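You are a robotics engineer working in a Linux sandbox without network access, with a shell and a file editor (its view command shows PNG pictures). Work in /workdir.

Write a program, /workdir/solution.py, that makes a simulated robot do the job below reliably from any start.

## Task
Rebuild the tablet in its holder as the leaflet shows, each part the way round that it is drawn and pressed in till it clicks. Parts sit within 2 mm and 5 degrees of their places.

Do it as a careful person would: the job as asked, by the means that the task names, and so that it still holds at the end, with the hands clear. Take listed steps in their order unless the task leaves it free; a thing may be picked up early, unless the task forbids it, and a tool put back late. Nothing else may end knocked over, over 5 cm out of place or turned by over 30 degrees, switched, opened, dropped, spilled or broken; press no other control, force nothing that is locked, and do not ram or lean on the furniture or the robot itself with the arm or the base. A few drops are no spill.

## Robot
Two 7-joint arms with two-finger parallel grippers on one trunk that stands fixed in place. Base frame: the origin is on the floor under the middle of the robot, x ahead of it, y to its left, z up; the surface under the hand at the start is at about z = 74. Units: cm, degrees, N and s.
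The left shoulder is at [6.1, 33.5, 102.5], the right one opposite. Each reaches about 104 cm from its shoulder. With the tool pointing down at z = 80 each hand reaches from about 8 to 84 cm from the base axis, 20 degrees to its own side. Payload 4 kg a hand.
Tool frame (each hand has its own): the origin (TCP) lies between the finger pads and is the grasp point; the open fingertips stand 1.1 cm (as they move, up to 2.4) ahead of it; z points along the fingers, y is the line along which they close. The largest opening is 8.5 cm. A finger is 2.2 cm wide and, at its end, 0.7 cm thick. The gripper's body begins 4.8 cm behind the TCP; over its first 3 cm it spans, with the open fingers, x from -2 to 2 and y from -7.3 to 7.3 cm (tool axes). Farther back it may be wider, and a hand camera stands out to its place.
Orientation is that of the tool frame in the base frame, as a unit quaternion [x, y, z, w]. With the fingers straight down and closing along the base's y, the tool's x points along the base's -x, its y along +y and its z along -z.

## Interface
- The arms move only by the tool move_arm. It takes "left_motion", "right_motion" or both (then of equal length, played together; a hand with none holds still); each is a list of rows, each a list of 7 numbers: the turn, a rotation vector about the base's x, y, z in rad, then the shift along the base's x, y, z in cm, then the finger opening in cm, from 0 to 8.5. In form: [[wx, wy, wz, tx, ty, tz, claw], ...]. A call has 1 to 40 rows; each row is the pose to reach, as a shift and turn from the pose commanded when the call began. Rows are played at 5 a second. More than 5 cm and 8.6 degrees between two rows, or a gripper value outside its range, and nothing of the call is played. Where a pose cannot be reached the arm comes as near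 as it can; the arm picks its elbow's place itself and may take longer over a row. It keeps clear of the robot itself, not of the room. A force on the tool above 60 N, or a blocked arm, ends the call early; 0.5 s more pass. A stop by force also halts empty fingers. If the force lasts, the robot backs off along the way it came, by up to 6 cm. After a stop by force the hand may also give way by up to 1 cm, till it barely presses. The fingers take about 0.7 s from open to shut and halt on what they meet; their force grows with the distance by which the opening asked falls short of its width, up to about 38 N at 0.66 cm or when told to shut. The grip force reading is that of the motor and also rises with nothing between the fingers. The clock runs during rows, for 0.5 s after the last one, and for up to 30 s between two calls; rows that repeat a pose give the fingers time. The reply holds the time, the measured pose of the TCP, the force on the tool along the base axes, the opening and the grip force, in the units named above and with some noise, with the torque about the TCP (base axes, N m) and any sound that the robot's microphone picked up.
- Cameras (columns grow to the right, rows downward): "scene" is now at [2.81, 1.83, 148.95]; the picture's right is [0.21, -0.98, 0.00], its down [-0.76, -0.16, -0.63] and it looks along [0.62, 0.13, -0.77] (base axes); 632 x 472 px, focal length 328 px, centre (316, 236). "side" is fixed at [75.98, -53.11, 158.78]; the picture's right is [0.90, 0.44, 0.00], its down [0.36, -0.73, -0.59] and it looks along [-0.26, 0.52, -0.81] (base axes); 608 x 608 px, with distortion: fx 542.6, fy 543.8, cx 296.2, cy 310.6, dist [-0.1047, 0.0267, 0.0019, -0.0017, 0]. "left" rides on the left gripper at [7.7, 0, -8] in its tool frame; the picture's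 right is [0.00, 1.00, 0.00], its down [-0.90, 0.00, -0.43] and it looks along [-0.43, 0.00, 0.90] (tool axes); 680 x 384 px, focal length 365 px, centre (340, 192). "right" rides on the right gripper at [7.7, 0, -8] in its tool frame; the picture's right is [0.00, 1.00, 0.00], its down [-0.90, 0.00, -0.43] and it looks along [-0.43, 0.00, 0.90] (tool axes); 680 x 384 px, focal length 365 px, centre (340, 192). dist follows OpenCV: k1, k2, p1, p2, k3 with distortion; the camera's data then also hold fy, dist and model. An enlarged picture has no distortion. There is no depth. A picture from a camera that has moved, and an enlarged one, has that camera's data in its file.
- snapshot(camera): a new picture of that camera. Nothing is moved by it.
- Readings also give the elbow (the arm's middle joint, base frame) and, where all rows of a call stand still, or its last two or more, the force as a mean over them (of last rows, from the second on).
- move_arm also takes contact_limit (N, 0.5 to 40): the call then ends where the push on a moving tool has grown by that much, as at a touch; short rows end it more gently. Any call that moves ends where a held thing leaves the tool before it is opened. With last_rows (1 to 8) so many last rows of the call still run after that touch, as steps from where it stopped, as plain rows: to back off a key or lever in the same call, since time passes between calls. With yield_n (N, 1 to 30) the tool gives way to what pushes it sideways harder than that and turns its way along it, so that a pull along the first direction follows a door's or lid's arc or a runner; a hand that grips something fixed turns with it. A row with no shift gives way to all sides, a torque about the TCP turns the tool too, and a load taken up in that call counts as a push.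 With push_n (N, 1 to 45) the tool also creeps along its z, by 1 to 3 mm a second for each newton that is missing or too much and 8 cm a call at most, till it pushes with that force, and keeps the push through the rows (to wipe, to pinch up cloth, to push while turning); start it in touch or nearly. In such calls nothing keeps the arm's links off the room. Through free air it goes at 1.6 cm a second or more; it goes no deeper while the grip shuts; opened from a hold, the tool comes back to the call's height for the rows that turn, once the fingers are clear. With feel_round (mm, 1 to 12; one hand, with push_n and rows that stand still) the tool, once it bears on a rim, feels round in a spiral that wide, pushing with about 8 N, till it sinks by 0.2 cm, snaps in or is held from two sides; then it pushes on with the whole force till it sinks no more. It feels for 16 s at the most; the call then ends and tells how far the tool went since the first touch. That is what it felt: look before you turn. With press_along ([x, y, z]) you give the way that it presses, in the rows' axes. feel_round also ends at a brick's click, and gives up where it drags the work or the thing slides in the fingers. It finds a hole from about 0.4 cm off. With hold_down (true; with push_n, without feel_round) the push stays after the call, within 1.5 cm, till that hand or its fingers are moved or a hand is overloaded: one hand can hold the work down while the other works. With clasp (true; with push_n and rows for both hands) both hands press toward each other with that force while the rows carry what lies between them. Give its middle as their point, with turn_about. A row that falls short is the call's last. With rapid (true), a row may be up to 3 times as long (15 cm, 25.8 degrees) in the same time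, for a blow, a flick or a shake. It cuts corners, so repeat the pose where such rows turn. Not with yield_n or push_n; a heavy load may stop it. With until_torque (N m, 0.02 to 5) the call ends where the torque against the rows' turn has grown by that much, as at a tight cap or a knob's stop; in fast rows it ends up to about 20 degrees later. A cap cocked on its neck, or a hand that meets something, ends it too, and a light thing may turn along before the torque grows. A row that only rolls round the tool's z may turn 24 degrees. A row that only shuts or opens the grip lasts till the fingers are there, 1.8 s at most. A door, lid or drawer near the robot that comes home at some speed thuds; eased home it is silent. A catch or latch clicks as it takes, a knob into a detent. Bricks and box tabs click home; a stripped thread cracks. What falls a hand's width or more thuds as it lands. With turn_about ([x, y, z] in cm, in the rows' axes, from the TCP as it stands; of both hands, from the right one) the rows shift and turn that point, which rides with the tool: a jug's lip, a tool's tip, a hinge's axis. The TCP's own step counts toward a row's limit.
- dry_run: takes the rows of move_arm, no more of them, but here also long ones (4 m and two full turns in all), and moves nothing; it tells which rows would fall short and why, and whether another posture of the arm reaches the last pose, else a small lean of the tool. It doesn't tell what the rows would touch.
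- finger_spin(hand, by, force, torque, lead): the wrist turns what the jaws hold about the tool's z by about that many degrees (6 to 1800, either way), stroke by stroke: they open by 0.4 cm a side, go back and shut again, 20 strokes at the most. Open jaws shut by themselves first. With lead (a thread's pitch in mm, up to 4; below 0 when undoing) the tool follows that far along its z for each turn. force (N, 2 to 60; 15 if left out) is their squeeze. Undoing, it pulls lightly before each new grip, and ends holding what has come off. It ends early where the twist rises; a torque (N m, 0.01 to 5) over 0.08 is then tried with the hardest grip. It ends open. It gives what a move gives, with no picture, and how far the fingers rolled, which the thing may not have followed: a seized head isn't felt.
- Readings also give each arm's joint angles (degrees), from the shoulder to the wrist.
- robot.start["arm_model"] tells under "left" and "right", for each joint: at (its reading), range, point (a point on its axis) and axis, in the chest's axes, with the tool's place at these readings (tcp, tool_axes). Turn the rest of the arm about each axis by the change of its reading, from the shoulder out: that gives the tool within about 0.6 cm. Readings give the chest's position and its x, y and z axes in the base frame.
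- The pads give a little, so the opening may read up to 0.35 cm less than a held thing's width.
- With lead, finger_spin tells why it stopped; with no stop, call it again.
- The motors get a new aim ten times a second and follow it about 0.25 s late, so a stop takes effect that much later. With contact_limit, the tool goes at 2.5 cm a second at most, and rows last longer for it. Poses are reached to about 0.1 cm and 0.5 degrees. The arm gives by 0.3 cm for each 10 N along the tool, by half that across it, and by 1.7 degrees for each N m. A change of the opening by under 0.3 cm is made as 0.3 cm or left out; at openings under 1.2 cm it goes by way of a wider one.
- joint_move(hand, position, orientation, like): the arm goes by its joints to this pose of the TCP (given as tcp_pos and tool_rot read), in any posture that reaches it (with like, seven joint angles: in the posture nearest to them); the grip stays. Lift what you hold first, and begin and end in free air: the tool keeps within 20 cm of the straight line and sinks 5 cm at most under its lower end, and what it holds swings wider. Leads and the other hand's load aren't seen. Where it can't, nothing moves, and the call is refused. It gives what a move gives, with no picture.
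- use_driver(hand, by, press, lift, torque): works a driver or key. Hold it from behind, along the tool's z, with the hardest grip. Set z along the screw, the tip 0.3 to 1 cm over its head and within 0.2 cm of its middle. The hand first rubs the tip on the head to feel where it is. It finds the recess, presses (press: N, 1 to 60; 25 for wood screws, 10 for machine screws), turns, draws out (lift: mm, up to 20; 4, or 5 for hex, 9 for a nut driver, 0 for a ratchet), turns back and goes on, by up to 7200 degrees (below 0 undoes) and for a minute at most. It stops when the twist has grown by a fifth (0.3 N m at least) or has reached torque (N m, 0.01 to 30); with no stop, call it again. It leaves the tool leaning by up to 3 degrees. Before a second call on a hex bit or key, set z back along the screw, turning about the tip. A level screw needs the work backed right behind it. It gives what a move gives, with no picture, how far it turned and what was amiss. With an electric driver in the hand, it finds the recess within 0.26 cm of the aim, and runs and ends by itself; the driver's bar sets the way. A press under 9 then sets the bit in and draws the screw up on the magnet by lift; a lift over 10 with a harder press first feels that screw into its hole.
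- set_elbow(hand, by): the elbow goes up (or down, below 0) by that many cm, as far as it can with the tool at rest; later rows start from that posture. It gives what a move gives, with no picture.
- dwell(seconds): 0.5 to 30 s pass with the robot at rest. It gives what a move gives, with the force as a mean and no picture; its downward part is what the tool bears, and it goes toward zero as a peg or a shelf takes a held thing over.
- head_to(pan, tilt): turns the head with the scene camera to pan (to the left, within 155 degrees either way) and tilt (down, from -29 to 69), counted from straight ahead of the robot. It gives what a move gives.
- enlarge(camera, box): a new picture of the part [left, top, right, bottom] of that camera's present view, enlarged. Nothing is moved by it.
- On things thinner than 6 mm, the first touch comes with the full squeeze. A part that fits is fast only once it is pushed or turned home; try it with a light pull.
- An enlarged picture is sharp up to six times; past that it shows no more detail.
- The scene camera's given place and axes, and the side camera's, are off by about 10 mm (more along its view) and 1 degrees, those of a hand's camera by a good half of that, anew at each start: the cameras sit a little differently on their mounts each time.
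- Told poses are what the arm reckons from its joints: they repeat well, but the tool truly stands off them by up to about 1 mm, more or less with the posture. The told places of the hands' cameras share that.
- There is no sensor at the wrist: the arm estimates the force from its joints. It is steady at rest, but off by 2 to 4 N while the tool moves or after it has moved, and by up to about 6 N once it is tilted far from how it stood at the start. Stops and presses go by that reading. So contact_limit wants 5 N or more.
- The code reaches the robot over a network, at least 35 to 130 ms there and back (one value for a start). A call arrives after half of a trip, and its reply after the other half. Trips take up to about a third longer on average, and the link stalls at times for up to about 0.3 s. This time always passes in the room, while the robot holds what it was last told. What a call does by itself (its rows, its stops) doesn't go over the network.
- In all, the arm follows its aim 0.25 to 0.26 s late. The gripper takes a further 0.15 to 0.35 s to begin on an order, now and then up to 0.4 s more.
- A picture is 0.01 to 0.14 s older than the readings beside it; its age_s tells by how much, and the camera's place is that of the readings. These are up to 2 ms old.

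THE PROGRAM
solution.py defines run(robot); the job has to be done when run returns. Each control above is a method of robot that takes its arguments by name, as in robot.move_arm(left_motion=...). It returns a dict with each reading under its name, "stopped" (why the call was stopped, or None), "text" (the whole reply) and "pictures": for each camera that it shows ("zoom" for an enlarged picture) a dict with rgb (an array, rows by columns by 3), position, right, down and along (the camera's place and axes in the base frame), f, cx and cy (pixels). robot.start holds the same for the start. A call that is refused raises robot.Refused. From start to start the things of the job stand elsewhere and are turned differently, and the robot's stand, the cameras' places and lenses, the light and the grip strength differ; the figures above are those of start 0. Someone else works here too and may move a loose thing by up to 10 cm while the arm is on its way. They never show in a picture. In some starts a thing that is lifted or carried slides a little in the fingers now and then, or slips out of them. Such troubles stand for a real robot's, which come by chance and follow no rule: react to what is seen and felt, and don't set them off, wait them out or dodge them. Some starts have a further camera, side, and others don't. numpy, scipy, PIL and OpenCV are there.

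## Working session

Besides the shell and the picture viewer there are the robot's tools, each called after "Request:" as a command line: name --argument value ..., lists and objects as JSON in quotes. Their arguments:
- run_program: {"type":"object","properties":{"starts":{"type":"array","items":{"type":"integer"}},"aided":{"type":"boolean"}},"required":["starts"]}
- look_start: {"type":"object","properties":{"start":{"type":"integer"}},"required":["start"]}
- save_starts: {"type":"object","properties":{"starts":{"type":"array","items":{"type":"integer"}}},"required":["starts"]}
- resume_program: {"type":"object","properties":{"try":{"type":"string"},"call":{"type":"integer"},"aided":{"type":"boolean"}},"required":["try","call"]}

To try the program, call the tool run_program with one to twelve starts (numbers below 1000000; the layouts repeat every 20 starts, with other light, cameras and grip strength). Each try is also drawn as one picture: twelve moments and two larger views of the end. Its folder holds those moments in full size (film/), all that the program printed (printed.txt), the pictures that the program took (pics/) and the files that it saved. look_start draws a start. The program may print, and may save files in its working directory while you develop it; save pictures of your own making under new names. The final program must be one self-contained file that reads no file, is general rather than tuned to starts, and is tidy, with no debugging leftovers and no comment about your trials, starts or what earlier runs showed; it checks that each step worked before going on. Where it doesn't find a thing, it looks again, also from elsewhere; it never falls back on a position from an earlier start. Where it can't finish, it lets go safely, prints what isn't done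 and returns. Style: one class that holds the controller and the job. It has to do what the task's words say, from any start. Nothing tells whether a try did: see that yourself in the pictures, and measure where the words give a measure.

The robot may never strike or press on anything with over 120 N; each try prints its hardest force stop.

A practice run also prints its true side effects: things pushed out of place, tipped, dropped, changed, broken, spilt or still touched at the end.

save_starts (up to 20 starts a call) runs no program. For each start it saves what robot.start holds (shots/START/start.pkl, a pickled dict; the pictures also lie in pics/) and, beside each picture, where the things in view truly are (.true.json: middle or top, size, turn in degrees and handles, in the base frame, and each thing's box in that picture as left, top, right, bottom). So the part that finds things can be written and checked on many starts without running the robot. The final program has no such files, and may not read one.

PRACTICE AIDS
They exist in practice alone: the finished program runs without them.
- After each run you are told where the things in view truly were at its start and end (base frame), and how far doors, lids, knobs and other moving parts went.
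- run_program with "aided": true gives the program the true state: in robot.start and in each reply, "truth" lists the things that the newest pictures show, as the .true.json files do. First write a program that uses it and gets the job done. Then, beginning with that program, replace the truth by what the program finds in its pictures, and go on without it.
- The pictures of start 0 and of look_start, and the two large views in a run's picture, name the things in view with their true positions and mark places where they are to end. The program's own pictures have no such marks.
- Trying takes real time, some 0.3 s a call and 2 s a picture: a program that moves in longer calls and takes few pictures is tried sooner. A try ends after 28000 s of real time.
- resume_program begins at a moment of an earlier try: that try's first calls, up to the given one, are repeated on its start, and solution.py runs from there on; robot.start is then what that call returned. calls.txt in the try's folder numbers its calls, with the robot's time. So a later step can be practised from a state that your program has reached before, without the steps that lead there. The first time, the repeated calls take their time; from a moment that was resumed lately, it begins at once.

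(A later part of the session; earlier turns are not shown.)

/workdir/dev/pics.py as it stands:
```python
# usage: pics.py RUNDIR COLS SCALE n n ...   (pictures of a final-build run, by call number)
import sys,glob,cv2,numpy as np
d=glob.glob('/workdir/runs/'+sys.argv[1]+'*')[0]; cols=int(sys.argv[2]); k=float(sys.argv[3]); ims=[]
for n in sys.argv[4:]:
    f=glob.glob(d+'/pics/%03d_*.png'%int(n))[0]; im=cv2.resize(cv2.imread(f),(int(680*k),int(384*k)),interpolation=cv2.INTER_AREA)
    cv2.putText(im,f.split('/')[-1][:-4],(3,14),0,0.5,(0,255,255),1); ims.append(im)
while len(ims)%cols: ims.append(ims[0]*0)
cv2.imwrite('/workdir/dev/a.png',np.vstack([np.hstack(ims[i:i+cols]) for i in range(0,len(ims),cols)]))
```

View /workdir/dev/ends074.png

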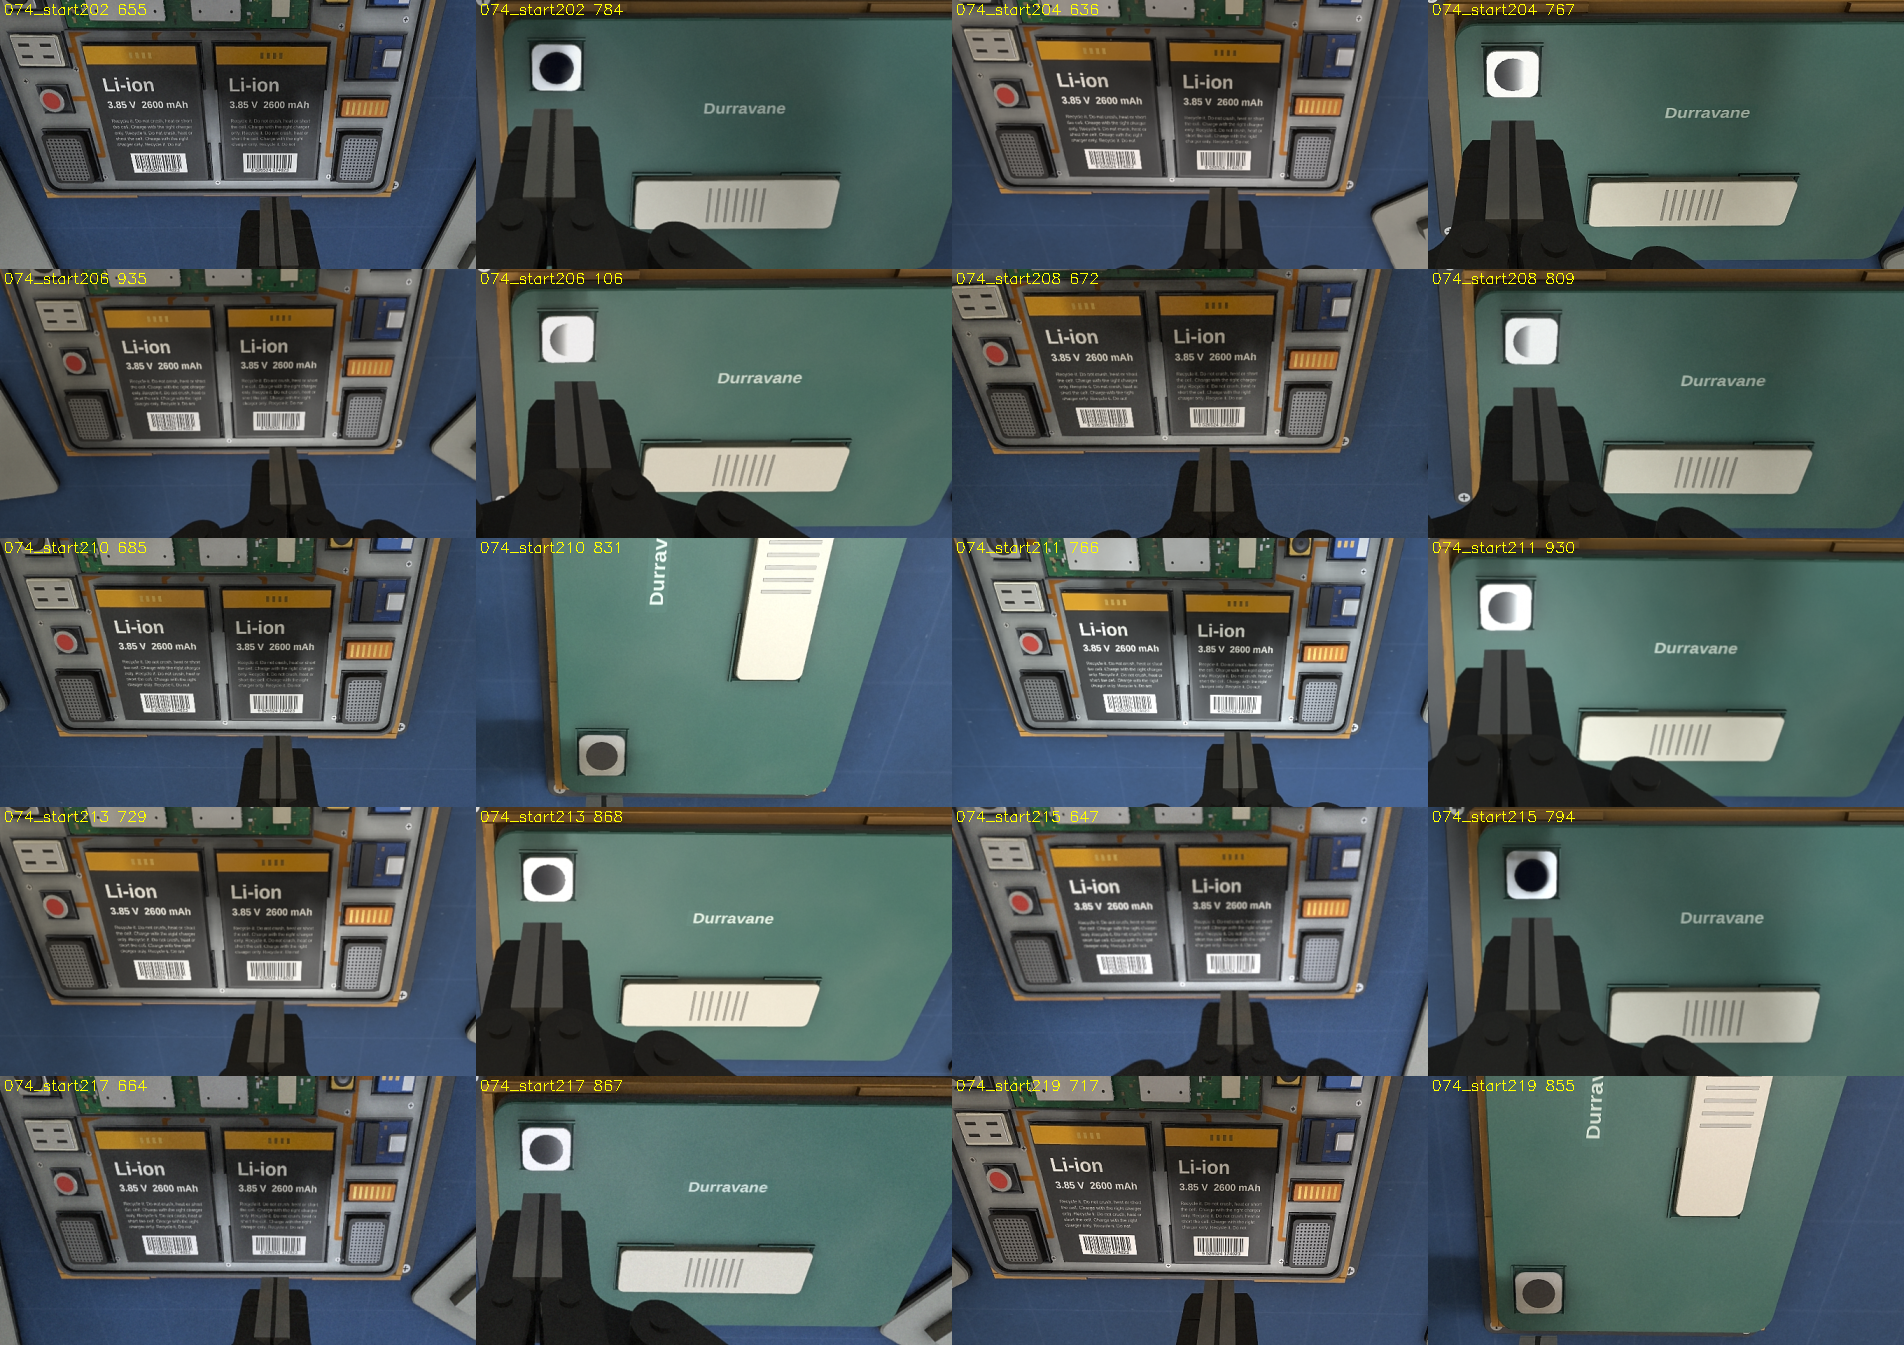

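```bash
cd /workdir && ls runs/074_start215/pics | grep -E '^(29[5-9]|3[0-4][0-9])_.*png' | tr '\n' ' '; python3 dev/pics.py 074_start215 3 0.75 296 298 305 308 317 326 2>&1 | tail -3
```

```text
296_zoom.png 298_zoom.png 302_right.png 304_right.png 305_zoom.png 308_zoom.png 309_zoom.png 316_zoom.png 317_zoom.png 325_zoom.png 326_zoom.png 331_right.png 334_zoom.png 336_zoom.png 340_right.png 342_right.png 343_zoom.png 346_zoom.png 347_zoom.png 
```

View /workdir/dev/a.png

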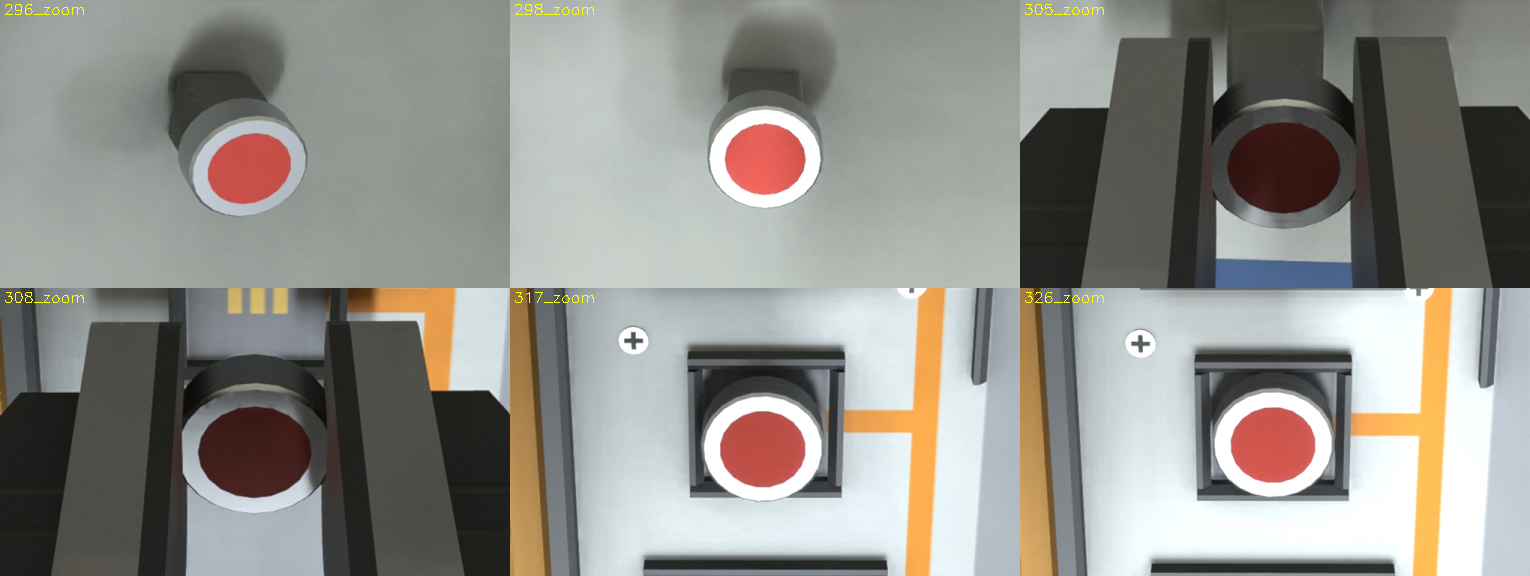

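View /workdir/dev/tops074.png

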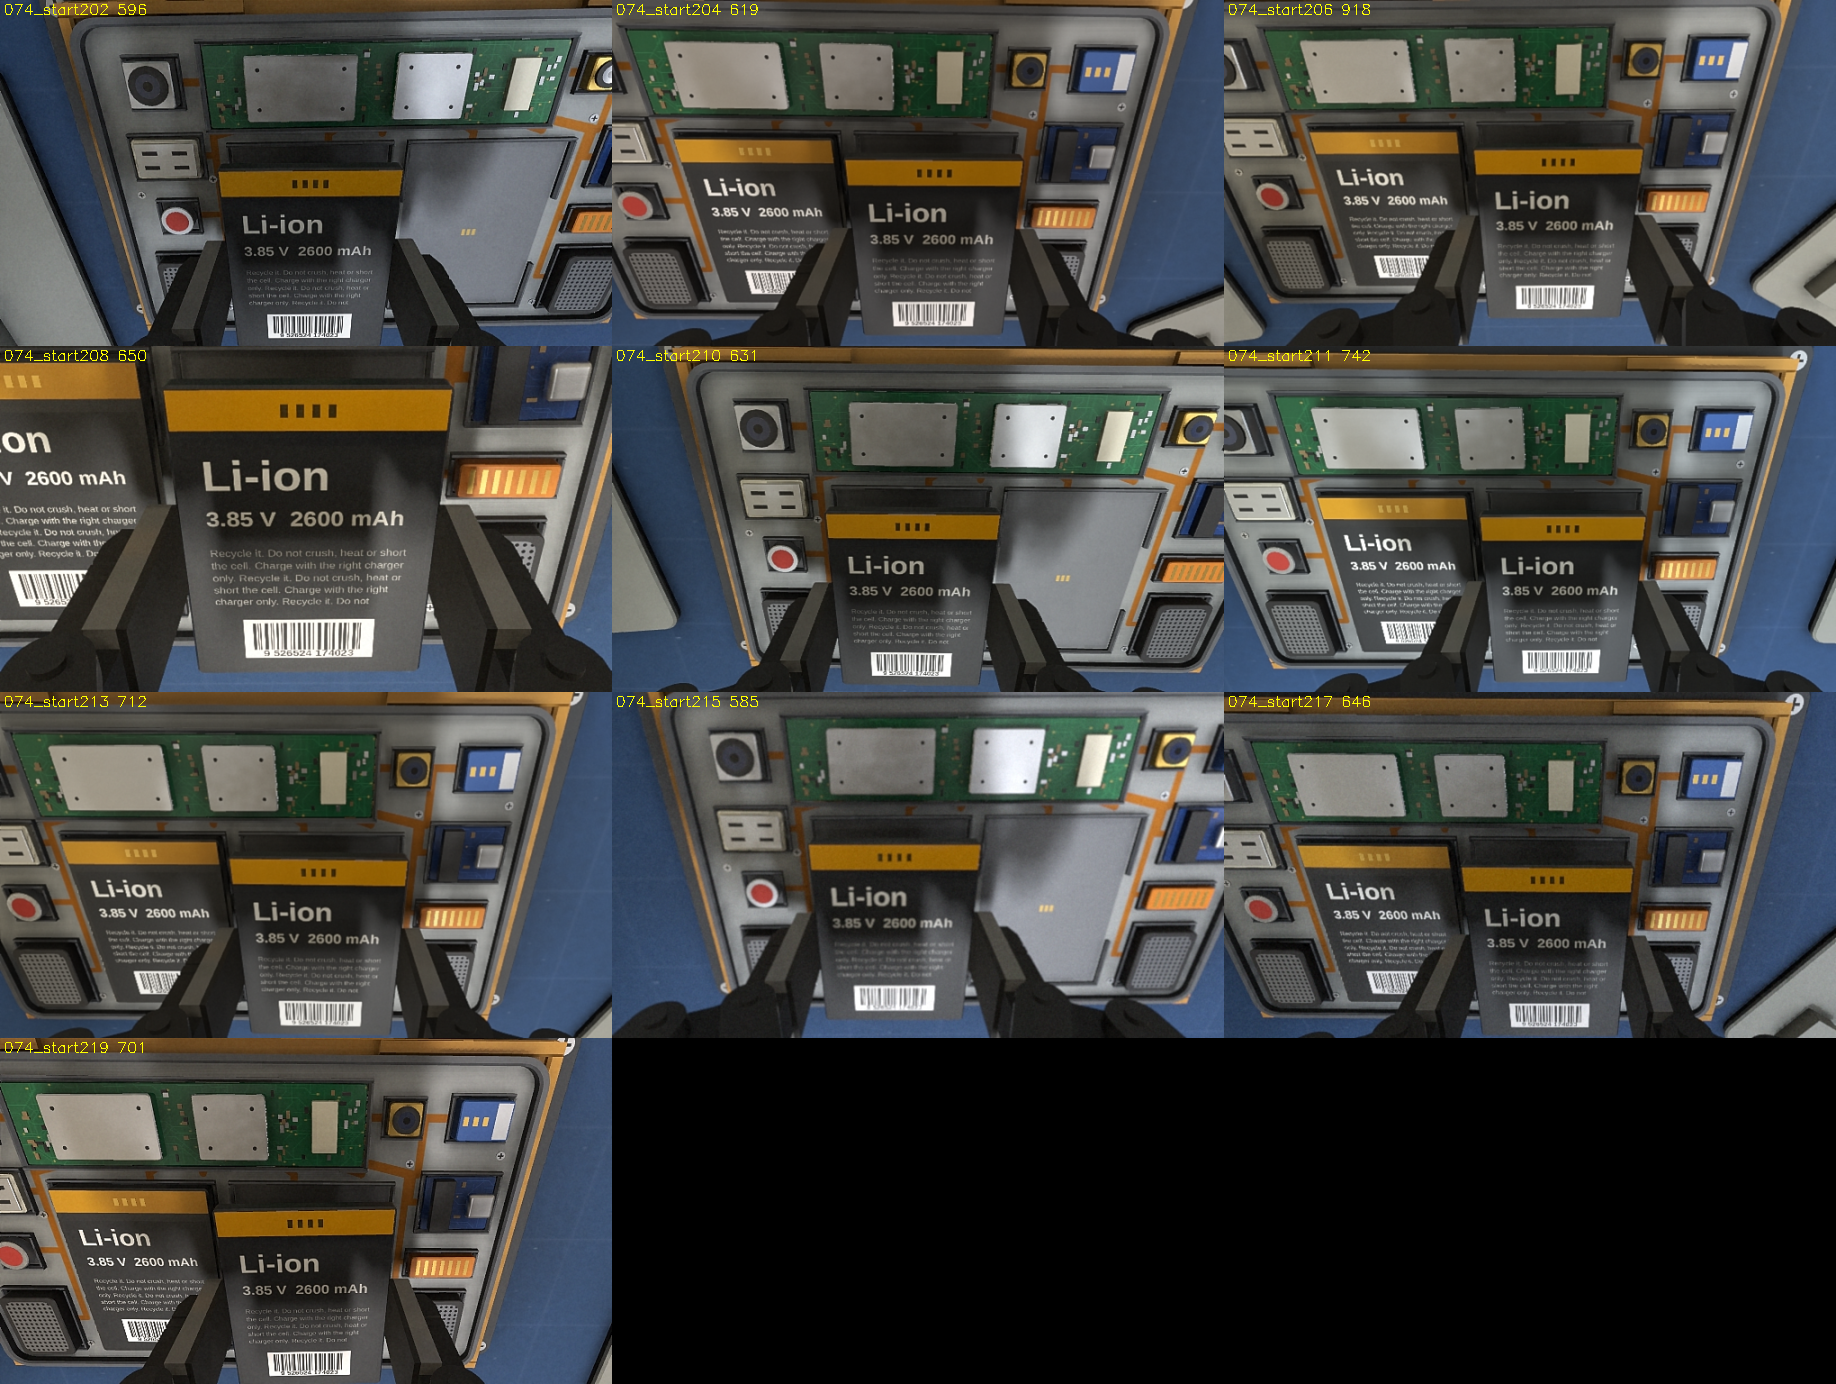

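```bash
cd /workdir && cmp solution.py runs/074_start219/solution.py && cmp solution.py backups/solution_v15.py && python3 -m py_compile solution.py && echo "final file is the one that was tried"; grep -nE "open\(|truth|pickle|imwrite|np\.load" solution.py; for r in 070 073 074; do echo $r slips $(cat runs/${r}_start*/printed.txt | grep -c "left the tool") in $(grep -l "left the tool" runs/${r}_start*/printed.txt | wc -l) rebuilt $(cat runs/${r}_start*/printed.txt | grep -c "is rebuilt"); done
```

```text
final file is the one that was tried
070 slips 1 in 1 rebuilt 10
073 slips 7 in 5 rebuilt 10
074 slips 9 in 4 rebuilt 10
```

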